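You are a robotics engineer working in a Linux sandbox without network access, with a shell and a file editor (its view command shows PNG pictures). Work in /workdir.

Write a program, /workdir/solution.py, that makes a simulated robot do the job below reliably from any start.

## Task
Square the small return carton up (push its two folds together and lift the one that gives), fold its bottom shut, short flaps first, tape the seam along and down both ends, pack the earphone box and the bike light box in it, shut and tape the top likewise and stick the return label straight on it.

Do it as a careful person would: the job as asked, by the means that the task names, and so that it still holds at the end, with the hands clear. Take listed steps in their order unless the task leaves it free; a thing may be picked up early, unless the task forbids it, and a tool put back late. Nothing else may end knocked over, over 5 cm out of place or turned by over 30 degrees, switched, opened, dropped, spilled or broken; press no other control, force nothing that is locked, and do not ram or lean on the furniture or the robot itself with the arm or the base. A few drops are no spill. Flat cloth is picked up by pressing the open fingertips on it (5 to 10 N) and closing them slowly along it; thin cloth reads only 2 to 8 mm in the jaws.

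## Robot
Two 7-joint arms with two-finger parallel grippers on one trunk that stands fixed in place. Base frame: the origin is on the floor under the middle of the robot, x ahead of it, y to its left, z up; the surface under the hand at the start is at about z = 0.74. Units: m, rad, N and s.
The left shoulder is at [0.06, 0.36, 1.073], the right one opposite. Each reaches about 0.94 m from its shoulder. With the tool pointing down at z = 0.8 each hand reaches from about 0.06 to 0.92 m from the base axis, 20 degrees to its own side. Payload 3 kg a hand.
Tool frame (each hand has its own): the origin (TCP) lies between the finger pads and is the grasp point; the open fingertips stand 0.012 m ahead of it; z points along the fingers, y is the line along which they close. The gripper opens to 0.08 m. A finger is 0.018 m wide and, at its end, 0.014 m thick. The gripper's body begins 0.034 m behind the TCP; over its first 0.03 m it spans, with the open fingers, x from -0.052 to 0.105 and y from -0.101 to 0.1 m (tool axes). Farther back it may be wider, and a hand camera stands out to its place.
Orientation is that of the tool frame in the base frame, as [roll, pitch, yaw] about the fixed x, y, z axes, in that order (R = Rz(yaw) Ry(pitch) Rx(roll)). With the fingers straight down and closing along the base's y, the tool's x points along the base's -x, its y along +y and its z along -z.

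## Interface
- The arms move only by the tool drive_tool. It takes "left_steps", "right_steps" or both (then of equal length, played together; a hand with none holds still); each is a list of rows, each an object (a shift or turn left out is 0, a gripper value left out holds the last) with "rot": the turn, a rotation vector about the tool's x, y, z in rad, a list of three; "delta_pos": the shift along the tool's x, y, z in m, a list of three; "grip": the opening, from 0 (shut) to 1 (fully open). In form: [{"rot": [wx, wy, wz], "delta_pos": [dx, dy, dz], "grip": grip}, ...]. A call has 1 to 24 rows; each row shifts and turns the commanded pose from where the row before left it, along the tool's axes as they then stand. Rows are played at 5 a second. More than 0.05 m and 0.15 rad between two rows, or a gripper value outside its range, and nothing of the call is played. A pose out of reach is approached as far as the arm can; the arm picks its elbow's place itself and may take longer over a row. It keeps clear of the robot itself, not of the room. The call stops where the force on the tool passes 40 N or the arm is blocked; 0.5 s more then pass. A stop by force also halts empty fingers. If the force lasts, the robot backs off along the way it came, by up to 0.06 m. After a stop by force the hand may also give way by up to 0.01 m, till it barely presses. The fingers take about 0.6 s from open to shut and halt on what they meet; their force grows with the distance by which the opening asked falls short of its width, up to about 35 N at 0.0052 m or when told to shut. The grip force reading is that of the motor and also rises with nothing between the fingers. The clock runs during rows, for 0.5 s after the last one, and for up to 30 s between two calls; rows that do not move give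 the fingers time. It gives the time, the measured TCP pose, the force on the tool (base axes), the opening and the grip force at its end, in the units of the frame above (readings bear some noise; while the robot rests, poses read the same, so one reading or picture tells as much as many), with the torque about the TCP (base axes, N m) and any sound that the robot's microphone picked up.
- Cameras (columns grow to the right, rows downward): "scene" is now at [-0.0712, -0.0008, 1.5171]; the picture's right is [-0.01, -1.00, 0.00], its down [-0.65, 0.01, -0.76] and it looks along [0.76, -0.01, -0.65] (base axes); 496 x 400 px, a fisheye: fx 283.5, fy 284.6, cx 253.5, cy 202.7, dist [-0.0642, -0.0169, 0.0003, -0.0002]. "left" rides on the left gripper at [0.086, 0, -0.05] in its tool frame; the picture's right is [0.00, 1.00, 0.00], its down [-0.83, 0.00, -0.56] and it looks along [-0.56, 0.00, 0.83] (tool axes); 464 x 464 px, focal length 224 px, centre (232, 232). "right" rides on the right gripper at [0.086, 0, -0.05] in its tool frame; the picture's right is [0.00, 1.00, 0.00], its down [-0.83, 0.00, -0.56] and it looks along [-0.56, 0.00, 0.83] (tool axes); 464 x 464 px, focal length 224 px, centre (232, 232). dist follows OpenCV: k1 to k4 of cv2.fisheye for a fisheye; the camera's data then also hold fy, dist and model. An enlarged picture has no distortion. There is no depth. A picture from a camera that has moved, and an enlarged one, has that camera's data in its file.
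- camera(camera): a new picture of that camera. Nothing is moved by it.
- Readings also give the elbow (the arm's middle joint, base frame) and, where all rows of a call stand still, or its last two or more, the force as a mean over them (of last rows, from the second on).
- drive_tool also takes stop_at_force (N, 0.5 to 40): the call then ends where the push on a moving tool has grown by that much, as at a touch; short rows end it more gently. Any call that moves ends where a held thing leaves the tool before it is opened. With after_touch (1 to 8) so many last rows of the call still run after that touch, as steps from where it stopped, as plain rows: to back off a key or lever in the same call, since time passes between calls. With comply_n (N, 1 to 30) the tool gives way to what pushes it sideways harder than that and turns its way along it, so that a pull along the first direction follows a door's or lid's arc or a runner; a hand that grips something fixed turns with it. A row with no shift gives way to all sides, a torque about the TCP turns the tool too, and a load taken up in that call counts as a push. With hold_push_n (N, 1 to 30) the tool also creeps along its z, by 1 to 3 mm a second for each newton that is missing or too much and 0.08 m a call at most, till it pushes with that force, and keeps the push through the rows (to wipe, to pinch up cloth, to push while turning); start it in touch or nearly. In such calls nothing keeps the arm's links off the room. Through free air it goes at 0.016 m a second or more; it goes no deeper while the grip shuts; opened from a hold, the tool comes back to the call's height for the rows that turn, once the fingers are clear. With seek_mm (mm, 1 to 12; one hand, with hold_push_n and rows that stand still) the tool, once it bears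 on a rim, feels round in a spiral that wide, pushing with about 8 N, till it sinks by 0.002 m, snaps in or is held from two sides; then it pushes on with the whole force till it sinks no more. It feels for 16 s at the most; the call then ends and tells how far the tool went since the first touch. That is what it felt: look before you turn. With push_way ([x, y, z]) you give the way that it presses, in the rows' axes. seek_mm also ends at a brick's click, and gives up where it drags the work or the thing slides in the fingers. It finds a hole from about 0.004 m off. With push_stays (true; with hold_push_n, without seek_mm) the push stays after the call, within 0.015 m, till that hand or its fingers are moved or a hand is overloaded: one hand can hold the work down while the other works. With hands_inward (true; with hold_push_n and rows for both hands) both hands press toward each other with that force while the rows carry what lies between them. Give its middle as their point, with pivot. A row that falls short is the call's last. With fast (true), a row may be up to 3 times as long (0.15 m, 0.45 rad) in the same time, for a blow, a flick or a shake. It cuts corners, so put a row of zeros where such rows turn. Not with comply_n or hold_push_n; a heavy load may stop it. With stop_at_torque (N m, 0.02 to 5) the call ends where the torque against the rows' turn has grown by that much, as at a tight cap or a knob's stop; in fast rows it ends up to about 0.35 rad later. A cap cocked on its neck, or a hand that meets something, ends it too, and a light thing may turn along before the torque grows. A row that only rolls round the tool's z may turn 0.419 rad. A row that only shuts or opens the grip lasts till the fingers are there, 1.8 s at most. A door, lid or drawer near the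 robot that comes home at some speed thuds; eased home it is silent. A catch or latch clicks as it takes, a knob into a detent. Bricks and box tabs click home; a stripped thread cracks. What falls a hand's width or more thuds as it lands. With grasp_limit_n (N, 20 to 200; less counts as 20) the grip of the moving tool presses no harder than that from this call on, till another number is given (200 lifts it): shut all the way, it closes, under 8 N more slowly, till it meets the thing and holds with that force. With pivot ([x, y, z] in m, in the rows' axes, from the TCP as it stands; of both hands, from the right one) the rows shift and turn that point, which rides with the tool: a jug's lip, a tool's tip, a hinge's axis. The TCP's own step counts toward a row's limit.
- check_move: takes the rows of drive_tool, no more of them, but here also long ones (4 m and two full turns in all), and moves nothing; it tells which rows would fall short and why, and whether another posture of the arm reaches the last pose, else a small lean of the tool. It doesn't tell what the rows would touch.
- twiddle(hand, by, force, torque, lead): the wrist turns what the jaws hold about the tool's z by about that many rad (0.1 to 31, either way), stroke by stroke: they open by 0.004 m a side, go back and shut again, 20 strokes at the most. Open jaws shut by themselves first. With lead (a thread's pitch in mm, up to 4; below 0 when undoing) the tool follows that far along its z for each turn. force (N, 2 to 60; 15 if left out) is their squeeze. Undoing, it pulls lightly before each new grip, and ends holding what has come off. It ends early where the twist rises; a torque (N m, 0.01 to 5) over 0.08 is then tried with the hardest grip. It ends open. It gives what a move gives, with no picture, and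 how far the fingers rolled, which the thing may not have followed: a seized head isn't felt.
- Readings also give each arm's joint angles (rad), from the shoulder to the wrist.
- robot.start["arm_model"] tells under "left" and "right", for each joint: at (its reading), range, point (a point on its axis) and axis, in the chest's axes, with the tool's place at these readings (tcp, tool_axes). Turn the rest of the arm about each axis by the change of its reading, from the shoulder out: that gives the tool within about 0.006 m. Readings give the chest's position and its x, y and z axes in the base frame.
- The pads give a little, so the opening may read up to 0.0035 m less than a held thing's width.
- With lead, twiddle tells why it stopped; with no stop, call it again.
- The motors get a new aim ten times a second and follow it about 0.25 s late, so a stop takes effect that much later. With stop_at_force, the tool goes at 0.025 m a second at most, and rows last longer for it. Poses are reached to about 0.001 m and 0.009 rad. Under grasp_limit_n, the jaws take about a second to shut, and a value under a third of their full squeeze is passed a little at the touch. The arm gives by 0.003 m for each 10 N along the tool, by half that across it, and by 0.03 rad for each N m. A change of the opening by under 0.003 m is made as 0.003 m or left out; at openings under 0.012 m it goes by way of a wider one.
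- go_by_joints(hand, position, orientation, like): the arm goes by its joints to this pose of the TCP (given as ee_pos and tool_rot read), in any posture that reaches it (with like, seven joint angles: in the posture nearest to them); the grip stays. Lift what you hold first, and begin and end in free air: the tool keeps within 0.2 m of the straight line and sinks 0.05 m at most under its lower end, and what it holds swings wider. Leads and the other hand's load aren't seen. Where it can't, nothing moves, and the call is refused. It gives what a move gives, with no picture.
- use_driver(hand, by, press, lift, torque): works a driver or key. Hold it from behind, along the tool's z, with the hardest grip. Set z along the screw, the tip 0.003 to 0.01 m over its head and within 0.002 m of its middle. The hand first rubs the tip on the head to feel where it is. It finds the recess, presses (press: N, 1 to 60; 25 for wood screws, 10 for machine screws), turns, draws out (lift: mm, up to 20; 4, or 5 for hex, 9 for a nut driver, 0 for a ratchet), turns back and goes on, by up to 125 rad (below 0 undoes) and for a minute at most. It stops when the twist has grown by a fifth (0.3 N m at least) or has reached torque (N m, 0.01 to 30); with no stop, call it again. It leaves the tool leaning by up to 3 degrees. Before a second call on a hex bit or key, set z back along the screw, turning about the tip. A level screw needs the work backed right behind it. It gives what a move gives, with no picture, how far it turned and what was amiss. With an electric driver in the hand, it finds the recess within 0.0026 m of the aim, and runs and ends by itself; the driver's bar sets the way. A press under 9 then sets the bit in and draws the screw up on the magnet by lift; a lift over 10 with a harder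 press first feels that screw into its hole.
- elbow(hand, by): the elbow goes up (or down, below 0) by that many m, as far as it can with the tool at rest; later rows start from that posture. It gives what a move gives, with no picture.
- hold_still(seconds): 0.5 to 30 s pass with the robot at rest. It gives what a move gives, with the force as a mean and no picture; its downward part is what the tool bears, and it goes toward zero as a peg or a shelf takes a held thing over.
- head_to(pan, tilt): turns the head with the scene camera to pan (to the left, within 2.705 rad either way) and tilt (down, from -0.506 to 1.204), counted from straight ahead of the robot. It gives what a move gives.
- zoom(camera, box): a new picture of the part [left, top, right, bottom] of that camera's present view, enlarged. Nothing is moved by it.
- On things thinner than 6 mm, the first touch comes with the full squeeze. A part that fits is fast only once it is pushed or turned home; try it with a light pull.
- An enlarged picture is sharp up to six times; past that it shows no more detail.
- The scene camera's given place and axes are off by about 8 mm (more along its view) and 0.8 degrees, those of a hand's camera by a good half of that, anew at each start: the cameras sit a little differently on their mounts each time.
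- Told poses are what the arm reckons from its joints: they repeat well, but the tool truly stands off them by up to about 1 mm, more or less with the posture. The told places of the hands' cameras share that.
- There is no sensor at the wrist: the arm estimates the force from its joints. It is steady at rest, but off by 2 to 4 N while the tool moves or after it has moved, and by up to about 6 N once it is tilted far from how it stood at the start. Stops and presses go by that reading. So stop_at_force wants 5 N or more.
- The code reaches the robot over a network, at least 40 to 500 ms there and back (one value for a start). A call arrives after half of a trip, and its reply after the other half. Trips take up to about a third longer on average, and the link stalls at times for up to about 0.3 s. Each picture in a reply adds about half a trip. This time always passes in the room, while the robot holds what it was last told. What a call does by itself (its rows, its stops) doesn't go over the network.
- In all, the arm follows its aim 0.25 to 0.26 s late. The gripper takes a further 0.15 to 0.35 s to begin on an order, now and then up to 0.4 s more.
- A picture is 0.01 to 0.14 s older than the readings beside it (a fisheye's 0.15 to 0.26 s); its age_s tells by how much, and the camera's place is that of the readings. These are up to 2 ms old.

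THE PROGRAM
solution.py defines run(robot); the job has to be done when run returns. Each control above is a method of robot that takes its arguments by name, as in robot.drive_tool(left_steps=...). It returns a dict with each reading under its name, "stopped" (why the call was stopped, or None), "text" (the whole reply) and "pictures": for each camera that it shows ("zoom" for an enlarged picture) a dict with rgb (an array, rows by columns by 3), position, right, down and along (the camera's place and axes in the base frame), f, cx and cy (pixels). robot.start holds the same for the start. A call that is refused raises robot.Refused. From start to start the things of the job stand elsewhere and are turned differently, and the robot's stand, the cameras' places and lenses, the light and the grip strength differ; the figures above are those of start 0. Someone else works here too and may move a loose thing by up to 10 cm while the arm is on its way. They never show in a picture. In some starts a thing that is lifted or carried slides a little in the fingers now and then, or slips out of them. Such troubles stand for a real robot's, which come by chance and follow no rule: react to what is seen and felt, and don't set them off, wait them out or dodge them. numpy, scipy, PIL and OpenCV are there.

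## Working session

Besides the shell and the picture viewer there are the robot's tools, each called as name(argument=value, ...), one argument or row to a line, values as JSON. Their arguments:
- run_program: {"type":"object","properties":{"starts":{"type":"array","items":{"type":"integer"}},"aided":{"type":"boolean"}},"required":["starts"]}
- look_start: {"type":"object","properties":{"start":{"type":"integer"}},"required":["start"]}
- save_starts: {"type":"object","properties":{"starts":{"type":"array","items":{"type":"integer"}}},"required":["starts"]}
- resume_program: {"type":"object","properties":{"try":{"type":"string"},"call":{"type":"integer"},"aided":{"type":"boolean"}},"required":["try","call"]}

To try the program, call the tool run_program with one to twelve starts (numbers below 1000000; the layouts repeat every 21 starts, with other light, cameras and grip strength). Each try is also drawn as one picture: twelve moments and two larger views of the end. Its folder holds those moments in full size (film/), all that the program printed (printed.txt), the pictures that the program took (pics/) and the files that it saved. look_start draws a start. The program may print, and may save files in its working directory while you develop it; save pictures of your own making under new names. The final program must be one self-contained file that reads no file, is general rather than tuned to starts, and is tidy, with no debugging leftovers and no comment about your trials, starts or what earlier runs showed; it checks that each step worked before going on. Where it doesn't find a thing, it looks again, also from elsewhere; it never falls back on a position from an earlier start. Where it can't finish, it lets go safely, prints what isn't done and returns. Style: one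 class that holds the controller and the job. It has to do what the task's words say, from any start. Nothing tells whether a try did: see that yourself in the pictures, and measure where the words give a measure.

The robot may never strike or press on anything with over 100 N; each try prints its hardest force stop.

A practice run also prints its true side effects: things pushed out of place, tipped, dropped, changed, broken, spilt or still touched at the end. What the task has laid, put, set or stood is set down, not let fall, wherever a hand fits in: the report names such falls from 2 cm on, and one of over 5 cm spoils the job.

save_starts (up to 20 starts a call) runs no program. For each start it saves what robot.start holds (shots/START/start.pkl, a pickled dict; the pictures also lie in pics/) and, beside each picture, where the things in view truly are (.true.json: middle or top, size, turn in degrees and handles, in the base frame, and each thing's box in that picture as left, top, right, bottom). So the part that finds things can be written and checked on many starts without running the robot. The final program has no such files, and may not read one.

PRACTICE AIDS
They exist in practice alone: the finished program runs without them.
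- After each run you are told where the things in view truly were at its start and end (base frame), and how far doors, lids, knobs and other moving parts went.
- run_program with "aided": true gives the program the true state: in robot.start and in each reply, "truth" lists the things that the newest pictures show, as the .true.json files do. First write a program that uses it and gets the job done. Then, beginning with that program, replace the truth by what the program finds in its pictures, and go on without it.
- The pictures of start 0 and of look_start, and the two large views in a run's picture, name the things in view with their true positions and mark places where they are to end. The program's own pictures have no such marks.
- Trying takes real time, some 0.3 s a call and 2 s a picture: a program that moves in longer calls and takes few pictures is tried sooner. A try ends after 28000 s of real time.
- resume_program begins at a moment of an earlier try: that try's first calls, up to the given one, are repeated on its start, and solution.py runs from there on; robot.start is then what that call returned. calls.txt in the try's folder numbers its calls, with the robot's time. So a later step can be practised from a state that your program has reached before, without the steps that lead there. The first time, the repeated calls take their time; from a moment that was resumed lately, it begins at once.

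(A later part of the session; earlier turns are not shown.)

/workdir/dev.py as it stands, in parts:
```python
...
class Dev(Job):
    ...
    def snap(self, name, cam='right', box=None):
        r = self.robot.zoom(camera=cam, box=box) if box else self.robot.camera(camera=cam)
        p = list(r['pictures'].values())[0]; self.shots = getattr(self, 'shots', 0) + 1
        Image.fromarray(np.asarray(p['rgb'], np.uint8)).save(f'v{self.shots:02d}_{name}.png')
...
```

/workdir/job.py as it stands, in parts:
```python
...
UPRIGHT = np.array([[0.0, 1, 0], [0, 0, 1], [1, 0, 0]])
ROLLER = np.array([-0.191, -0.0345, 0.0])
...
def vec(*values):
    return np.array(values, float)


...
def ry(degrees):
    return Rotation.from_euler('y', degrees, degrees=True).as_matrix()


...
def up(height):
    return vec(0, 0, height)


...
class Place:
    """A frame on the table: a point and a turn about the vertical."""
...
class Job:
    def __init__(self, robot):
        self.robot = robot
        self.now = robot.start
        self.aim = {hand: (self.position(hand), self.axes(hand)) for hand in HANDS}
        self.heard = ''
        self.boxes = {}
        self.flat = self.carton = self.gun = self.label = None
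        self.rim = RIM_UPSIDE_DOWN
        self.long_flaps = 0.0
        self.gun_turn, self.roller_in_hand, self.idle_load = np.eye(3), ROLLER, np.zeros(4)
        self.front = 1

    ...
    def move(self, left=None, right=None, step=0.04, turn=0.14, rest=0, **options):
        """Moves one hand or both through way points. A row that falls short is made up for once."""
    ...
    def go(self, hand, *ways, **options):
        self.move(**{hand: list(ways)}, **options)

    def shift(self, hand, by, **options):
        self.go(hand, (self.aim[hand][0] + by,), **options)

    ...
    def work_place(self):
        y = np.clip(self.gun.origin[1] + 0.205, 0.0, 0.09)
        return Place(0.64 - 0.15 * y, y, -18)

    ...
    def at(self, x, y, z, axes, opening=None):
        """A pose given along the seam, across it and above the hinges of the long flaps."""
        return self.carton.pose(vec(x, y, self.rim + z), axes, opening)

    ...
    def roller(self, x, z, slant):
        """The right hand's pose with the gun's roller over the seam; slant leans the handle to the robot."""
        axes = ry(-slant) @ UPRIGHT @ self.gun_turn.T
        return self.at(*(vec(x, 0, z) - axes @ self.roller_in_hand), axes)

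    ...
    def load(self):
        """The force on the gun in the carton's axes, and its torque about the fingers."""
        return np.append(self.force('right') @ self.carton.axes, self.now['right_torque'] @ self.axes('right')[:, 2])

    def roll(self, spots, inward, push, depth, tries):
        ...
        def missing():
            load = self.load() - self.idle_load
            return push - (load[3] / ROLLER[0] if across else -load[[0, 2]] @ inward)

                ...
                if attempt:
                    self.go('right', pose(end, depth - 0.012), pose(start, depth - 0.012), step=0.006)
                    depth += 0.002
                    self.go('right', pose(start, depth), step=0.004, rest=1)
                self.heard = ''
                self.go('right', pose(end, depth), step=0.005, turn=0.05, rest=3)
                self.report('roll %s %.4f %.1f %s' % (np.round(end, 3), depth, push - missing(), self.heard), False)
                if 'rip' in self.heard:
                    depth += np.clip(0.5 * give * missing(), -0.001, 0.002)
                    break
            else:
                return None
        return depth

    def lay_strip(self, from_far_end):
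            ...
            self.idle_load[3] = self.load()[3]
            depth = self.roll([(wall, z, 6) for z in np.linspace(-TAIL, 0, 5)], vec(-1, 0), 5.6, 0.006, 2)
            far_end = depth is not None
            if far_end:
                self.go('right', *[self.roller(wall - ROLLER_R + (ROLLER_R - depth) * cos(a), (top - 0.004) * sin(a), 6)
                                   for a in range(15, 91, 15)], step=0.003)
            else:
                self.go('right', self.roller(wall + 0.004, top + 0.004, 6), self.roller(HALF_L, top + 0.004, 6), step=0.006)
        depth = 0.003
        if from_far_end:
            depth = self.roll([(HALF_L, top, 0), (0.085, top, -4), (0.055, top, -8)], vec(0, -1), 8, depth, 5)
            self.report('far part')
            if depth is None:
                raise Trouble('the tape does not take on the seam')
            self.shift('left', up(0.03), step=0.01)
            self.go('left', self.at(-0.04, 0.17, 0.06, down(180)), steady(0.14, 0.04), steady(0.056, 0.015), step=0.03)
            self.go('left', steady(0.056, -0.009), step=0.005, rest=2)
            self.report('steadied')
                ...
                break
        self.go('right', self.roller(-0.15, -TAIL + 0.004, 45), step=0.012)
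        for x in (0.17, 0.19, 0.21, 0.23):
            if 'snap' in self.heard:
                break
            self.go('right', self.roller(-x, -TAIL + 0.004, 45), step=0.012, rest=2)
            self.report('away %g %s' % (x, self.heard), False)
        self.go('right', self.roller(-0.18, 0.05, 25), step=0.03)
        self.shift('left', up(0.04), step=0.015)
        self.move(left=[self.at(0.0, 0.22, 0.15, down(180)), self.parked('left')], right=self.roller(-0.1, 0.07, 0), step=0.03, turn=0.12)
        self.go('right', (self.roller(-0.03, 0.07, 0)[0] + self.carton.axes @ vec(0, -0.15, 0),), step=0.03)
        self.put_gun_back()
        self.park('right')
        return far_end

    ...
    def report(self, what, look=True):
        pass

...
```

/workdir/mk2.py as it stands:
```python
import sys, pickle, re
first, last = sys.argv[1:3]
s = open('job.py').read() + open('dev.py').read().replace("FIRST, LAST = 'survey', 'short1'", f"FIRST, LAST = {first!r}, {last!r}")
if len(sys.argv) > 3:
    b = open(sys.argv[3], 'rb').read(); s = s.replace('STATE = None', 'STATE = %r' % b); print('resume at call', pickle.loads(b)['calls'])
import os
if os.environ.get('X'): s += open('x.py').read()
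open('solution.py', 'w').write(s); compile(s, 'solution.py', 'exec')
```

```bash
cd /workdir && sed -n 318,462p job.py
```

```text
        def left(angle, gap=0.0, height=0.0):
            lean = np.interp(angle, [0, 30, 85], [8, 16, 38])
            edge = vec(x, base(angle) + HALF_L + 0.0025 + gap, TABLE + height + np.interp(angle, [0, 40, 85], [0.003, 0.006, 0.028]))
            axes = down(90, -lean)
            return edge - axes @ vec(-0.009, 0, TIP), axes, 0.055

        def push(angle):
            return -np.interp(angle, [0, 8, 30, 50], [squeeze, squeeze, 0.004, 0.0]) / 2

        self.move(left=left(2, 0.012, 0.06), right=right(2, 0.012, 0.06))
        self.move(left=left(2, 0.012), right=right(2, 0.012), step=0.02, rest=1)
        self.move(left=[left(2), left(2, push(2))], right=[right(2), right(2, push(2))], step=0.002, rest=1)
        self.report('squeezed')
        for angles in ([3, 4, 5, 6, 8, 10, 12, 15, 18], range(21, 52, 3), range(54, 85, 3)):
            self.move(left=[left(a, push(a)) for a in angles], right=[right(a, push(a)) for a in angles], rest=2)
            self.report('opened to %d' % angles[-1])
        self.move(right=right(88, 0.001, -0.0035), step=0.002, rest=2)
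        self.report('pinned')
        self.move(left=left(85, 0.02, 0.002), step=0.003)
        self.move(left=[left(85, 0.05, 0.03), left(85, 0.12, 0.2), self.parked('left')])
        self.report('alone')
        self.move(right=[right(a, 0.002, -0.002) for a in range(90, 135, 4)], rest=2)
        self.report('overbent')
        self.wait(20)
        self.move(right=[right(a, 0.002, -0.002) for a in range(128, 91, -4)])
        self.move(right=right(92, 0.002, 0.01), step=0.003)
        self.shift('right', vec(-0.02, -0.03, 0.1))
        self.carton = Place(x, tube, -90)
        self.report('squared')

    def stand_up(self):
        """Takes the lying tube by its upper flap, stands it bottom up and turns it to the work place."""
        start, goal = self.carton.origin, self.work_place()
        axes = down(-90, 0) @ rx(90)
        half_height = FLAP + WALL / 2
        grasp = vec(-half_height + 0.019, 0, HALF_W + CARD / 2)

        def held(x, y, pitch, turn, lift, opening=None):
            middle = vec(x, y, TABLE + half_height * sin(pitch) + (HALF_W + CARD) * cos(pitch) + lift)
            spin = rz(turn) @ ry(pitch)
            return middle + spin @ grasp, spin @ axes, opening

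        self.go('right', (vec(0.5, -0.05, 1.08), None, 0.05))
        self.jump('right', held(start[0] - 0.055, start[1], 0, 0, 0.12), [1.32, 0.72, -0.35, 1.93, -1.95, 1.14, 1.19])
        self.go('right', held(start[0] - 0.055, start[1], 0, 0, 0))
        self.go('right', held(start[0], start[1], 0, 0, 0), step=0.015, rest=1)
        self.grip('right', 0.0, limit=30)
        self.report('pinched')
        if abs(self.opening('right') - CARD) > 0.0025:
            raise Trouble('the flap is not between the fingers')
        y = max(0.06, goal.origin[1] + 0.02)
        path = [held(start[0] + (0.6 - start[0]) * a / 90, start[1] + (y - start[1]) * a / 90, a, 0,
                     np.interp(a, [0, 10, 30, 90], [0, 0.01, 0.025, 0.02])) for a in range(0, 91, 10)]
        turn = goal.yaw - 90
        path += [held(0.6 + (goal.origin[0] - 0.6) * k, y + (goal.origin[1] - y) * k, 90, turn * k, 0.02)
                 for k in np.linspace(0.1, 1, 10)]
        self.go('right', *path, step=0.02, turn=0.1, rest=1)
        self.report('carried')
        self.go('right', held(*goal.origin[:2], 90, turn, 0.0), step=0.005, rest=2)
        self.grip('right', 0.04)
        self.shift('right', up(0.06), step=0.02)
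        self.carton, self.rim, self.long_flaps = goal, RIM_UPSIDE_DOWN, 0.0
        self.park('right')

    # ---------------------------------------------------------------- folding

    def at(self, x, y, z, axes, opening=None):
        """A pose given along the seam, across it and above the hinges of the long flaps."""
        return self.carton.pose(vec(x, y, self.rim + z), axes, opening)

    def fold_short_flaps(self):
        """Pinches both short flaps to true the carton, then pushes them in past level till their creases keep the fold."""
        def both(ways, twist=0.0):
            def pose(end, y, lean, out, tip, width):
                return self.at(end * (HALF_L + out), y, tip + TIP - 0.004, down(twist - 90, lean), width)
            return {'left': [pose(-1, -0.002, 0, *way) for way in ways], 'right': [pose(1, 0.0076, -15, *way) for way in ways]}

        self.move(**both([(0.002, 0.12, 0.05)]))
        self.move(**both([(0.002, 0.058, 0.05)]), step=0.02)
        self.move(**both([(0.002, 0.058, 0.0)], 1.0), rest=6, grasp_limit_n=200)
        self.report('trued')
        self.move(**both([(0.002, 0.058, 0.012)], 1.0), rest=3)
        self.move(**both([(0.002, 0.095, 0.012), (0.042, 0.095, 0.012), (0.042, 0.048, 0.012)]), step=0.02)
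        self.report('beside')
        self.move(**both([(0.042 - 0.016 * k, 0.048 - 0.016 * k, 0.012 + 0.068 * k) for k in np.linspace(0, 1, 12)]), rest=2)
        self.report('short flaps pushed')
        self.move(**both([(0.026, 0.02, 0.08), (0.024, 0.0, 0.08)]), step=0.005, rest=2)
        self.report('short flaps level')
        self.move(**both([(0.024, -0.012, 0.08)]), step=0.004, rest=2)
        self.report('short flaps in')
        self.wait(7)
        self.report('short flaps held')
        self.move(**both([(0.024, 0.03, 0.08)]), step=0.012)
        self.move(**both([(0.024, 0.12, 0.08)]))
        self.report('short flaps free')
        self.park(*HANDS)

    def fold_long_flaps(self):
        """The left hand holds the short flaps while the right turns one long flap in; then it sweeps the other."""
        def pinch(angle, x, lift=0.0, opening=None):
            turn = rx(-angle)
            p = vec(x, -HALF_W, lift) + turn @ vec(0, -CARD / 2, 0.052)
            return self.at(*p, turn @ down(0, 90), opening)

        def hold(tip):
            return self.at(0, -0.013, tip + 0.0145, down(-90, 25), 0.08)

        def sweep(angle, gap=0.0, lift=0.0):
            r = np.interp(angle, [0, 90], [0.056, 0.035])
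            y = HALF_W - r * sin(angle) + (CARD + gap) * cos(angle) - 0.04
            y = max(y, HALF_W - FLAP * sin(angle) + CARD + gap - 0.04) if angle < 0 else y
            return self.at(-0.005, y, r * cos(angle) + (CARD + gap) * sin(angle) + TIP + lift, down(180), 0.08)

        first = self.long_flaps
        self.move(left=hold(0.12), right=(self.carton.point(vec(-0.1, -0.25, 1.08)), down(200), 0.05))
        self.jump('right', pinch(first, -0.19, 0.06), [1.15, 0.33, -0.3, 2.33, -1.88, 1.31, -0.43])
        self.move(left=hold(0.03), right=pinch(first, -0.16), step=0.025)
        self.move(left=hold(-0.001), right=pinch(first, -0.098), step=0.01, rest=1)
        self.grip('right', 0.0, limit=200)
        self.report('holding')
        if abs(self.opening('right') - CARD) > 0.0025:
            raise Trouble('the long flap is not between the fingers')
        self.go('right', *[pinch(a, -0.098) for a in np.arange(first, 46, 4)], rest=1)
        self.report('rolled')
        p, axes, _ = hold(0)
        self.go('left', (p - 0.03 * axes[:, 2],), step=0.01)
        self.shift('left', up(0.1))
        self.move(left=sweep(first, 0.018, 0.07), right=pinch(65, -0.098))
        self.go('left', sweep(first, 0.018), step=0.025)
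        self.go('left', *[sweep(a) for a in np.arange(first, 66, 5)], step=0.01, rest=1)
        self.report('swept')
        self.grip('right', 0.012)
        self.go('right', pinch(65, -0.17), step=0.015)
        self.go('left', sweep(80), sweep(90, -0.008), step=0.004, rest=2)
        self.report('straddled')
        self.shift('right', vec(-0.04, -0.12, 0.08))
        self.jump('right', (vec(0.52, -0.3, 1.05), down(180)), HOME['right'])
        self.wait(2)
        self.shift('left', up(0.05), step=0.012)

    # ---------------------------------------------------------------- taping

    def gun_grip(self, lift=0.0, opening=None):
        return self.gun.pose(GUN_GRIP + up(lift), down(180), opening)
```

```bash
cd /workdir; cat kin.py; cat vis.py; cat tmp/k7.py; ls runs | tail -20
```

```text
import numpy as np, pickle
from scipy.spatial.transform import Rotation as Rot
from scipy.optimize import least_squares
from base import *
S=pickle.load(open('/workdir/shots/0/start.pkl','rb'))
M={h:{k:np.array(v,float) for k,v in S['arm_model'][h].items()} for h in HANDS}
CH=V(0,0,1.073)
def rod(a,t):
    K=np.array([[0,-a[2],a[1]],[a[2],0,-a[0]],[-a[1],a[0],0]]); return np.eye(3)+np.sin(t)*K+(1-np.cos(t))*K@K
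def fk(h,q,full=False):
    m=M[h]; R=np.eye(3); t=np.zeros(3); pts=[]; ax=[]
    for i in range(7):
        a=m['axis'][i]/np.linalg.norm(m['axis'][i]); p=m['point'][i]
        pts.append(R@p+t+CH); ax.append(R@a)
        Ri=rod(a,q[i]-m['at'][i]); t=t+R@(p-Ri@p); R=R@Ri
    p=R@m['tcp']+t+CH; Rt=R@m['tool_axes'].T
    return (p,Rt,np.array(pts),np.array(ax)) if full else (p,Rt)
def ik(h,p,R,q0,it=150,center=0.02):
    lo,hi=M[h]['range'][:,0],M[h]['range'][:,1]; q=np.array(q0,float)
    for k in range(it):
        pc,Rc,pts,ax=fk(h,q,True)
        e=np.r_[p-pc,0.3*Rot.from_matrix(R@Rc.T).as_rotvec()]
        if np.linalg.norm(e)<2e-4 and k>5: break
        J=np.vstack([np.cross(ax,pc-pts).T,0.3*ax.T])
        Jp=J.T@np.linalg.inv(J@J.T+1e-4*np.eye(6))
        g=-(np.clip(0.35-(hi-q),0,None)-np.clip(0.35-(q-lo),0,None))
        dq=Jp@e+(np.eye(7)-Jp@J)@g*0.5
        dq*=min(1,0.25/max(1e-9,abs(dq).max()))
        q=np.clip(q+dq,lo,hi)
    pc,Rc=fk(h,q); err=np.linalg.norm(np.r_[p-pc,0.3*Rot.from_matrix(R@Rc.T).as_rotvec()])
    return q,err,min((hi-q).min(),(q-lo).min())
HOME={'left':V(0.04,-0.46,0,2.6,0,1.0,0.03),'right':V(0.13,-0.29,0,2.44,0,1.0,0.13)}
def reach(h,p,R,q0=None,n=8):
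    q=HOME[h] if q0 is None else q0
    p0,R0=fk(h,q); rv=Rot.from_matrix(R0.T@R).as_rotvec()
    for s in np.linspace(0,1,n+1)[1:]:
        q,err,mg=ik(h,p0+(np.array(p)-p0)*s,R0@Rot.from_rotvec(rv*s).as_matrix(),q,it=40 if s<1 else 200)
    return q,err,mg
if __name__=='__main__':
    print(fk('right',[0.1,0.77,0,1.25,0.01,1.28,0.1],True)[:3])
    print(fk('right',[0,0,0,0,0,0,0],True))
    print(fk('left',[0,0,0,0,0,0,0],True))
import json, numpy as np, cv2
from PIL import Image
from base import *
def load(path):
    d=json.load(open(path.replace('.png','.json'))); d={k:(np.array(v) if isinstance(v,list) else v) for k,v in d.items()}
    d['rgb']=np.array(Image.open(path).convert('RGB')); return d
def proj(pic,P): return Base.project(None,pic,P)
def ray(pic,u,v):
    d=pic['along']+pic['right']*(u-pic['cx'])/pic['f']+pic['down']*(v-pic['cy'])/pic['f']; return d/np.linalg.norm(d)
def onz(pic,u,v,z):
    d=ray(pic,u,v); return pic['position']+d*(z-pic['position'][2])/d[2]
def tri(obs):
    A=np.zeros((3,3)); b=np.zeros(3)
    for pic,u,v in obs:
        d=ray(pic,u,v); P=np.eye(3)-np.outer(d,d); A+=P; b+=P@pic['position']
    return np.linalg.solve(A,b)
def ortho(pic,z,x0,x1,y0,y1,res=0.0005,grid=0.01):
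    xs=np.arange(x1,x0,-res); ys=np.arange(y1,y0,-res)
    P=np.stack(np.broadcast_arrays(xs[:,None],ys[None,:],z),-1).astype(float)
    uv=proj(pic,P).astype(np.float32)-0.5
    im=cv2.remap(pic['rgb'],uv[...,0],uv[...,1],cv2.INTER_CUBIC)
    if grid:
        ov=im.copy()
        for x in np.arange(np.ceil(x0/grid)*grid,x1,grid):
            r=int(round((x1-x)/res)); cv2.line(ov,(0,r),(im.shape[1],r),(0,255,255),1); cv2.putText(im,'%.2f'%x,(0,r),0,0.35,(255,255,0),1)
        for k,y in enumerate(np.arange(np.ceil(y0/grid)*grid,y1,grid)):
            c=int(round((y1-y)/res)); cv2.line(ov,(c,0),(c,im.shape[0]),(0,255,255),1); cv2.putText(im,'%.2f'%y,(c,10+10*(k%2)),0,0.35,(255,255,0),1)
        im=cv2.addWeighted(im,0.8,ov,0.2,0)
    return im
import sys; sys.path.insert(0,'/workdir')
import kin, numpy as np
from job import *
from scipy.optimize import least_squares
np.set_printoptions(precision=2,suppress=True,linewidth=200)
print(kin.M['right']['range'].T)
class J(Job):
    def __init__(s): s.gun_turn,s.roller_in_hand=np.eye(3),ROLLER; s.rim=RIM_UPSIDE_DOWN
def solve(p,R,q3,q0):
    def f(x):
        q=np.insert(x,2,q3); pc,Rc=kin.fk('right',q); return np.r_[p-pc,.3*Rotation.from_matrix(R@Rc.T).as_rotvec()]
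    r=least_squares(f,np.delete(q0,2)); return np.insert(r.x,2,q3),r.cost
for y in (0,.09):
  for yaw in (-18,-26):
    for rim in (RIM_UPSIDE_DOWN,RIM_UPRIGHT):
      j=J(); j.rim=rim; j.carton=Place(.64-.15*y,y,yaw)
      for (x,z,l) in ((-.128,.01,70),(-.131,-.009,104)):
        p,R,_=j.roller(x,z,l); out=[]
        for q3 in (0,.3,.6,.9,1.2):
            q,c=solve(p,R,q3,vec(.3,.4,.7,2.4,2.8,1.1,-1.6)); out.append('%.2f/%.2f/%.2f'%(q[4],q[3],kin.fk('right',q,True)[2][3][1]))
        print(y,yaw,round(rim,2),l,p,out)
041_start4
042_start3
042_start4
043_start4
044_start1
044_start3
044_start4
045_start3
045_start4
046_start3
046_start4
047_start4
048_start4
049_start4
050_start4
051_start4
052_start4
053_start4
054_start4
055_start4
```

```bash
cd /workdir && python3 - <<'E'
import re
s=open('job.py').read()
a=s.index("        self.heard = ''\n        for slant in (70, 55")
b=s.index("        self.shift('left', up(0.04), step=0.015)\n        self.move(left=[self.at(0.0, 0.22")
s=s[:a]+'''        self.heard = ''
        self.go('right', *[self.roller(np.interp(a, [24, 35, 55, 80, 104], [-0.2, -0.17, -0.155, -0.145, -0.135]), -0.056, a)
                           for a in range(104, 23, -8)], self.roller(-0.2, 0.04, 18), step=0.02, turn=0.1)
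        self.report('away ' + self.heard)
'''+s[b:]
s=s.replace("return Place(0.64 - 0.15 * y, y, -18)","return Place(0.64 - 0.15 * y, y, -18 + 75 * y)")
s=s.replace("        depth = 0.003\n        if from_far_end:","        depth = 0.001\n        if from_far_end:")
s=s.replace("np.clip(0.5 * give * missing(), -0.001, 0.002)","np.clip(0.5 * give * missing(), -0.002, 0.002)")
s=s.replace("axes = ry(-slant) @ UPRIGHT @ self.gun_turn.T\n        return self.at(*(vec(x, 0, z) - axes @ self.roller_in_hand), axes)","axes = ry(-slant) @ UPRIGHT\n        return self.at(*(vec(x, 0, z) - axes @ ROLLER), axes)")
s=s.replace("self.gun_turn, self.roller_in_hand, self.idle_load = np.eye(3), ROLLER, np.zeros(4)","self.idle_load = np.zeros(4)")
open('job.py','w').write(s)
E
sed -n '/^def run/,$p' runs/036_start3/solution.py | head -70; echo -------; sed -n '/^def run/,$p' runs/037_start3/solution.py | head -60;  echo -------; sed -n '/^def run/,$p' runs/038_start3/solution.py | head -60; ls runs/036_start3 runs/038_start3; python3 -c "
import json
for n in (3,4):
  for t in json.load(open(f'shots/{n}/pics/000_scene.true.json')):
    if 'label' in t['name'] or 'feed' in t['name']: print(t)
"
```

```text
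def run(robot):
    b=Base(robot)
    def L(tag):
        pic=b.snap('right'); b.zoom('right',(232,300),120,tag); t=b.truth['return label']; print(tag,t['centre'],t['yaw'],t['tilt'],t['foot_top_z'],t['size'],b.force('right'),b.width('right'))
    R=lab(0,52); z=R[:,2]; n=R[:,1]; y=-0.425; xe=0.712; zl=0.815; g=0.03
    def at(a,gap=0):
        q=np.radians(a); edge=V(xe-0.024*np.cos(q),y,zl+0.024*np.sin(q))
        return edge+0.004*z+n*(g/2-gap)
    b.go('right',V(0.62,y,0.97),lab(0,90),g); b.go('right',at(0,0.008)-0.05*z,R); b.st(q=True,hands=['right'])
    b.go('right',at(0,0.008),step=0.01,rest=1); L('pre')
    b.move(right=[(at(a),) for a in (0,10,20,30)],step=0.004,rest=1); L('30')
    b.move(right=[(at(a),) for a in (40,52)],step=0.004,rest=1); L('52')
    p=at(52)
    b.move(right=[(p-n*(g-w)/2,R,w) for w in (0.024,0.018,0.012,0.006,0.0)],rest=3); L('shut')
    p=b.cmd['right'][0]
    b.go('right',p+V(-0.02,0,0.01),step=0.005,rest=1); L('pull1')
    b.go('right',p+V(-0.06,0,0.04),step=0.01,rest=1); L('pull2')
    b.go('right',p+V(-0.08,0,0.13),step=0.02,rest=1); L('up')
    b.go('right',V(0.63,-0.05,0.90),step=0.03,rest=2); L('over'); b.st(q=True,hands=['right'])
    pic=b.snap('scene'); b.zoom('scene',b.project(pic,V(0.67,-0.05,0.85)),45,'scene')
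-------
def run(robot):
    b=Base(robot); b.wait(0.5); b.cmd={h:(b.pos(h),b.rot(h)) for h in HANDS}
    def L(tag,h='right'):
        pic=b.snap(h,tag); t=b.truth['return label']; print(tag,t['centre'],t['yaw'],t['tilt'],t['foot_top_z'],b.force('right'),b.width('right'),b.pos('right'))
    R=lab(0,52); z=R[:,2]; n=R[:,1]; y=-0.05; zs=0.7527; far=V(0.745,y,zs)
    def at(a): q=np.radians(a); return far+0.07*V(-np.cos(q),0,np.sin(q))-0.024*z
    b.go('right',at(58)+V(0,0,0.02)); b.go('right',at(58),step=0.005,rest=1); L('touch')
    b.move(right=[(at(a),) for a in (50,40,30,20)],step=0.005,rest=1); L('20')
    b.move(right=[(at(a),) for a in (15,10,5,1)],step=0.003,rest=1); L('flat')
    p=b.cmd['right'][0]
    b.move(right=[(p+n*w/2,R,w) for w in (0.012,0.02)],rest=3); L('open')
    p=b.cmd['right'][0]
    b.go('right',p+V(-0.035,0,0.003),step=0.004,rest=1); L('back')
    b.go('right',p+V(-0.05,0,0.07),step=0.01,rest=1); L('away')
    b.go('right',V(0.70,y,0.80),frame([0,0,-1],[1,0,0]),0.03); b.go('right',V(0.70,y,0.761),step=0.005,rest=2); L('press'); b.go('right',V(0.70,y,0.80)); L('after')
    b.go('right',V(0.67,y,0.80)); b.go('right',V(0.67,y,0.761),step=0.005,rest=2); b.go('right',V(0.67,y,0.83)); L('after2')
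-------
def run(robot):
    b=Base(robot); b.wait(0.5); b.cmd={h:(b.pos(h),b.rot(h)) for h in HANDS}
    def L(tag,h='right'):
        pic=b.snap(h,tag); t=b.truth['return label']; print(tag,t['centre'],t['yaw'],t['tilt'],t['foot_top_z'],b.force('right'),b.force('left'),b.pos('right'))
    R=lab(0,52); z=R[:,2]; n=R[:,1]; y=-0.05; zs=0.7527; far=V(0.745,y,zs)
    def at(a): q=np.radians(a); return far+0.07*V(-np.cos(q),0,np.sin(q))-0.024*z
    b.go('right',at(58)+V(0,0,0.02)); b.go('right',at(58),step=0.005)
    b.move(right=[(at(a),) for a in (50,40,30,20,15,10,5,1)],step=0.004,rest=1); L('flat')
    def lp(x,s,h):
        s=np.radians(s); Rl=frame([0,-np.sin(s),-np.cos(s)],[1,0,0])
        return V(x+0.012+0.0065,y,zs+h)-Rl@V(0.009,0,0.012),Rl,0.024
    b.go('left',*lp(0.70,40,0)[:1] and (lp(0.70,40,0)[0]+V(0.02,0.15,0.12),lp(0.70,40,0)[1],0.024))
    ok=None
    for s in (20,30,40):
        for x in (0.69,0.70,0.71,0.73):
            p,Rl,g=lp(x,s,0); rows=b.rows({'left':[(p,Rl,g)]},0.05,0.15)['left']
            t=robot.check_move(left_steps=rows)['text']; print(s,x,t[:150].replace('\n',' '))
            if 'other arm' not in t:
                ok=ok or (x,s); break
    x,s=ok or (0.74,40)
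    b.go('left',*lp(x,s,0.015)); b.go('left',*lp(x,s,-0.004),step=0.004,rest=2); L('pinned')
    p=b.cmd['right'][0]
    b.move(right=[(p+n*w/2,R,w) for w in (0.012,0.02)],rest=3); L('open')
    p=b.cmd['right'][0]
    for d in (0.004,0.008,0.012,0.018,0.035):
        b.go('right',p+V(-d,0,0.1*d),step=0.003,rest=2); print(d,b.pos('right')-p,b.force('right'))
    L('back')
    b.go('right',p+V(-0.06,-0.05,0.07),step=0.01,rest=1); L('away')
    b.go('right',V(0.55,-0.25,0.95))
    b.go('left',*lp(x,s,0.03)); b.snap('left','l'); print(b.truth['return label'])
    b.go('left',V(0.68,y,0.80),frame([0,0,-1],[1,0,0]),0.024); b.go('left',V(0.68,y,0.761),step=0.005,rest=2); L('press','left'); b.go('left',V(0.68,y,0.83)); L('after','left')
runs/036_start3:
calls.txt
film
film.png
pics
printed.txt
solution.py
v01_pre.png
v02_30.png
v03_52.png
v04_shut.png
v05_pull1.png
v06_pull2.png
v07_up.png
v08_over.png
v09_scene.png

runs/038_start3:
calls.txt
film
film.png
pics
printed.txt
solution.py
v01_flat.png
v02_pinned.png
v03_open.png
v04_back.png
v05_away.png
v06_l.png
v07_press.png
v08_after.pngTraceback (most recent call last):
  File "<string>", line 5, in <module>
    if 'label' in t['name'] or 'feed' in t['name']: print(t)
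                  ~^^^^^^^^
TypeError: string indices must be integers, not 'str'
```

```bash
cd /workdir && cat > x.py <<'E'

class X(Dev):
    def report(self, what, look=True):
        super().report(what, look)
        if what in ('gun back',): self.snap(what[:4], 'scene', [190, 110, 340, 260])
        if what in ('clamped','half turned','set down','spread','inside'): self.snap(what[:4], 'scene', [130, 60, 390, 320])
def run(robot): X(robot).run()
E
X=1 python3 mk2.py survey tape2
```

```text
(no output)
```

run_program(
  starts=[3,4,13],
  aided=true,
)

```text
start 3: the program ran to its end; ended at 67 s after 52 calls; force stops 1, the hardest at 40 N; side effects: none; picture: runs/056_start3/film.png
truly, at the start (base frame, m): earphone box middle [0.612, 0.407, 0.757], turned 27.0 degrees; small return carton inside top [0.653, 0.105, 0.818], turned -90.0 degrees; bike light box middle [0.892, 0.083, 0.76], turned -93.0 degrees; return label middle [0.738, -0.425, 0.815], turned -90.0 degrees; red tape gun middle [0.719, -0.262, 0.769], turned 0.0 degrees; small return carton back bottom flap middle [0.609, -0.045, 0.751], turned to 0.0 degrees (shut 90.0, open 0.0); small return carton back wall middle [0.695, -0.045, 0.751], turned to 178.0 degrees (shut 90.0, open 0.0); small return carton left bottom flap middle [0.613, 0.14, 0.748], turned to 0.0 degrees (shut 90.0, open 0.0); small return carton back top flap middle [0.781, -0.045, 0.751], turned to 0.0 degrees (shut 90.0, open 0.0); small return carton front bottom flap middle [0.609, 0.105, 0.742], turned to 0.0 degrees (shut 90.0, open 0.0); label feeder middle [0.771, -0.425, 0.777], turned -90.0 degrees; small return carton left wall middle [0.695, 0.14, 0.748], turned to 2.0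 degrees (shut 90.0, open 0.0); small return carton left top flap middle [0.777, 0.14, 0.748], turned to 0.0 degrees (shut 90.0, open 0.0); small return carton front top flap middle [0.781, 0.105, 0.742], turned to 0.0 degrees (shut 90.0, open 0.0)
truly, at the end (base frame, m): earphone box middle [0.63, 0.445, 0.757], turned 0.0 degrees; small return carton inside top [0.615, 0.133, 0.818], turned -90.0 degrees; bike light box middle [0.759, 0.447, 0.76], turned 1.0 degrees; return label middle [0.738, -0.425, 0.815], turned -90.0 degrees; small return carton right wall middle [0.656, -0.053, 0.744], turned to 2.0 degrees (shut 90.0, open 0.0); small return carton left wall middle [0.658, 0.168, 0.748], turned to 2.0 degrees (shut 90.0, open 0.0); small return carton right top flap middle [0.739, -0.053, 0.744], turned to -0.0 degrees (shut 90.0, open 0.0); small return carton right bottom flap middle [0.574, -0.052, 0.744], turned to -0.0 degrees (shut 90.0, open 0.0); small return carton back wall middle [0.656, -0.017, 0.751], turned to 178.0 degrees (shut 90.0, open 0.0); small return carton left bottom flap middle [0.575, 0.168, 0.748], turned to 0.0 degrees (shut 90.0, open 0.0); small return carton left top flap middle [0.74, 0.167, 0.748], turned to 0.0 degrees (shut 90.0, open 0.0); red tape gun middle [0.719, -0.262, 0.769], turned 0.0 degrees; small return carton back top flap middle [0.743, -0.018, 0.751], turned to 0.0 degrees (shut 90.0, open 0.0); small return carton back bottom flap middle [0.57, -0.017, 0.751], turned to 0.0 degrees (shut 90.0, open 0.0); small return carton front bottom flap middle [0.571, 0.133, 0.742], turned to 0.0 degrees (shut 90.0, open 0.0); small return carton front top flap middle [0.744, 0.132, 0.742], turned to 0.0 degrees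 (shut 90.0, open 0.0)
truly, parts that move: small return carton back bottom flap turns from 90 (shut) to 0 (open) degrees: 0 at the start, 0 to 0 on the way, 0 at the end; small return carton back wall turns from 90 (shut) to 0 (open) degrees: 178 at the start, 178 to 178 on the way, 178 at the end; small return carton left bottom flap turns from 90 (shut) to 0 (open) degrees: 0 at the start, 0 to 0 on the way, 0 at the end; small return carton back top flap turns from 90 (shut) to 0 (open) degrees: 0 at the start, 0 to 0 on the way, 0 at the end; small return carton front bottom flap turns from 90 (shut) to 0 (open) degrees: 0 at the start, 0 to 0 on the way, 0 at the end; small return carton left wall turns from 90 (shut) to 0 (open) degrees: 2 at the start, 2 to 2 on the way, 2 at the end; small return carton left top flap turns from 90 (shut) to 0 (open) degrees: 0 at the start, 0 to 0 on the way, 0 at the end; small return carton front top flap turns from 90 (shut) to 0 (open) degrees: 0 at the start, 0 to 0 on the way, 0 at the end
FAILED in square Trouble('stopped in row 4 (left hand): the force on the tool passed its limit at 40 N (the readings are from after the stop); the commanded pose is now the measured one')

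start 4: the program ran to its end; ended at 57 s after 44 calls; force stops 1, the hardest at 40 N; side effects: none; picture: runs/056_start4/film.png
truly, at the start (base frame, m): small return carton middle [0.655, 0.216, 0.742], turned -69.0 degrees; earphone box middle [0.607, 0.414, 0.757], turned -32.0 degrees; small return carton inside top [0.615, 0.2, 0.818], turned -69.0 degrees; bike light box middle [0.798, 0.469, 0.76], turned -116.0 degrees; return label middle [0.718, -0.36, 0.815], turned -64.0 degrees; small return carton back bottom flap middle [0.629, 0.045, 0.751], turned to 0.0 degrees (shut 90.0, open 0.0); small return carton right bottom flap middle [0.646, 0.013, 0.744], turned to -0.0 degrees (shut 90.0, open 0.0); small return carton back wall middle [0.709, 0.076, 0.751], turned to 178.0 degrees (shut 90.0, open 0.0); red tape gun middle [0.738, -0.129, 0.769], turned -5.0 degrees; small return carton front bottom flap middle [0.574, 0.184, 0.742], turned to 0.0 degrees (shut 90.0, open 0.0); small return carton left bottom flap middle [0.565, 0.218, 0.748], turned to 0.0 degrees (shut 90.0, open 0.0); small return carton left wall middle [0.642, 0.248, 0.748], turned to 2.0 degrees (shut 90.0, open 0.0); small return carton back top flap middle [0.79, 0.108, 0.751], turned to 0.0 degrees (shut 90.0, open 0.0); label feeder middle [0.748, -0.346, 0.777], turned -64.0 degrees; small return carton left top flap middle [0.719, 0.278, 0.748], turned to 0.0 degrees (shut 90.0, open 0.0)
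truly, at the end (base frame, m): earphone box middle [0.63, 0.521, 0.757], turned 0.0 degrees; small return carton inside top [0.618, 0.262, 0.818], turned -90.0 degrees; bike light box middle [0.76, 0.521, 0.76], turned 180.0 degrees; return label middle [0.718, -0.36, 0.815], turned -64.0 degrees; small return carton right wall middle [0.659, 0.077, 0.744], turned to 2.0 degrees (shut 90.0, open 0.0); small return carton left wall middle [0.66, 0.297, 0.748], turned to 2.0 degrees (shut 90.0, open 0.0); small return carton right top flap middle [0.741, 0.076, 0.744], turned to -0.0 degrees (shut 90.0, open 0.0); small return carton right bottom flap middle [0.576, 0.078, 0.744], turned to -0.0 degrees (shut 90.0, open 0.0); small return carton left bottom flap middle [0.578, 0.298, 0.748], turned to 0.0 degrees (shut 90.0, open 0.0); small return carton back wall middle [0.659, 0.112, 0.751], turned to 178.0 degrees (shut 90.0, open 0.0); small return carton left top flap middle [0.743, 0.296, 0.748], turned to 0.0 degrees (shut 90.0, open 0.0); red tape gun middle [0.738, -0.129, 0.769], turned -5.0 degrees; small return carton back top flap middle [0.745, 0.111, 0.751], turned to 0.0 degrees (shut 90.0, open 0.0); small return carton back bottom flap middle [0.572, 0.113, 0.751], turned to 0.0 degrees (shut 90.0, open 0.0); small return carton front bottom flap middle [0.574, 0.263, 0.742], turned to 0.0 degrees (shut 90.0, open 0.0); small return carton front top flap middle [0.746, 0.261, 0.742], turned to 0.0 degrees (shut 90.0, open 0.0)
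truly, parts that move: small return carton back bottom flap turns from 90 (shut) to 0 (open) degrees: 0 at the start, 0 to 0 on the way, 0 at the end; small return carton right bottom flap turns from 90 (shut) to 0 (open) degrees: -0 at the start, -0 to -0 on the way, -0 at the end; small return carton back wall turns from 90 (shut) to 0 (open) degrees: 178 at the start, 178 to 178 on the way, 178 at the end; small return carton front bottom flap turns from 90 (shut) to 0 (open) degrees: 0 at the start, 0 to 0 on the way, 0 at the end; small return carton left bottom flap turns from 90 (shut) to 0 (open) degrees: 0 at the start, 0 to 0 on the way, 0 at the end; small return carton left wall turns from 90 (shut) to 0 (open) degrees: 2 at the start, 2 to 2 on the way, 2 at the end; small return carton back top flap turns from 90 (shut) to 0 (open) degrees: 0 at the start, 0 to 0 on the way, 0 at the end; small return carton left top flap turns from 90 (shut) to 0 (open) degrees: 0 at the start, 0 to 0 on the way, 0 at the end
FAILED in square Trouble('stopped in row 4 (left hand): the force on the tool passed its limit at 40 N (the readings are from after the stop); the commanded pose is now the measured one')

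start 13: the program ran to its end; ended at 308 s after 178 calls; force stops 0; side effects: rt carton back bottom is still touched; rt carton front bottom is still touched; rt gun is still touched; picture: runs/056_start13/film.png
truly, at the start (base frame, m): earphone box middle [0.706, 0.36, 0.757], turned -84.0 degrees; small return carton inside top [0.644, 0.176, 0.818], turned -95.0 degrees; bike light box middle [0.847, 0.348, 0.76], turned 47.0 degrees; return label middle [0.693, -0.391, 0.815], turned -73.0 degrees; small return carton right wall middle [0.67, -0.013, 0.744], turned to 2.0 degrees (shut 90.0, open 0.0); small return carton right bottom flap middle [0.588, -0.005, 0.744], turned to -0.0 degrees (shut 90.0, open 0.0); small return carton back wall middle [0.673, 0.023, 0.751], turned to 178.0 degrees (shut 90.0, open 0.0); small return carton back bottom flap middle [0.587, 0.03, 0.751], turned to 0.0 degrees (shut 90.0, open 0.0); small return carton back top flap middle [0.759, 0.015, 0.751], turned to 0.0 degrees (shut 90.0, open 0.0); label feeder middle [0.725, -0.381, 0.777], turned -73.0 degrees; red tape gun middle [0.878, -0.22, 0.769], turned 1.0 degrees; small return carton left bottom flap middle [0.607, 0.214, 0.748], turned to 0.0 degrees (shut 90.0, open 0.0); small return carton front bottom flap middle [0.6, 0.179, 0.742], turned to 0.0 degrees (shut 90.0, open 0.0); small return carton left wall middle [0.689, 0.207, 0.748], turned to 2.0 degrees (shut 90.0, open 0.0); small return carton front top flap middle [0.772, 0.165, 0.742], turned to 0.0 degrees (shut 90.0, open 0.0)
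truly, at the end (base frame, m): earphone box middle [0.63, 0.445, 0.757], turned 0.0 degrees; small return carton inside top [0.641, 0.0, 0.906], turned 162.0 degrees; bike light box middle [0.759, 0.446, 0.76], turned 0.0 degrees; return label middle [0.693, -0.391, 0.815], turned -73.0 degrees; small return carton right bottom flap middle [0.571, 0.024, 0.908], turned to 90.0 degrees (shut 90.0, open 0.0); small return carton front bottom flap middle [0.653, 0.037, 0.912], turned to 90.3 degrees (shut 90.0, open 0.0); small return carton back bottom flap middle [0.628, -0.036, 0.912], turned to 90.3 degrees (shut 90.0, open 0.0); red tape gun middle [0.791, -0.049, 1.044], turned -17.0 degrees; small return carton right wall middle [0.534, 0.036, 0.864], turned to 89.8 degrees (shut 90.0, open 0.0); small return carton back wall middle [0.616, -0.073, 0.864], turned to 90.2 degrees (shut 90.0, open 0.0); small return carton left bottom flap middle [0.71, -0.023, 0.908], turned to 90.0 degrees (shut 90.0, open 0.0); small return carton left wall middle [0.746, -0.035, 0.864], turned to 89.8 degrees (shut 90.0, open 0.0); small return carton right top flap middle [0.534, 0.036, 0.781], turned to 0.0 degrees (shut 90.0, open 0.0); small return carton front top flap middle [0.665, 0.073, 0.778], turned to 0.6 degrees (shut 90.0, open 0.0); small return carton back top flap middle [0.616, -0.072, 0.778], turned to 0.9 degrees (shut 90.0, open 0.0); small return carton left top flap middle [0.746, -0.035, 0.782], turned to 0.0 degrees (shut 90.0, open 0.0)
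truly, parts that move: small return carton right wall turns from 90 (shut) to 0 (open) degrees: 2 at the start, 2 to 135 on the way, 89.8 at the end; small return carton right bottom flap turns from 90 (shut) to 0 (open) degrees: -0 at the start, -0 to 119.6 on the way, 90 at the end; small return carton back wall turns from 90 (shut) to 0 (open) degrees: 178 at the start, 45 to 178 on the way, 90.2 at the end; small return carton back bottom flap turns from 90 (shut) to 0 (open) degrees: 0 at the start, -2.2 to 90.3 on the way, 90.3 at the end; small return carton back top flap turns from 90 (shut) to 0 (open) degrees: 0 at the start, -0.2 to 0.9 on the way, 0.9 at the end; small return carton left bottom flap turns from 90 (shut) to 0 (open) degrees: 0 at the start, 0 to 122.5 on the way, 90 at the end; small return carton front bottom flap turns from 90 (shut) to 0 (open) degrees: 0 at the start, 0 to 90.3 on the way, 90.3 at the end; small return carton left wall turns from 90 (shut) to 0 (open) degrees: 2 at the start, 2 to 135 on the way, 89.8 at the end
FAILED in tape1 Trouble('the tape does not take on the seam')
```

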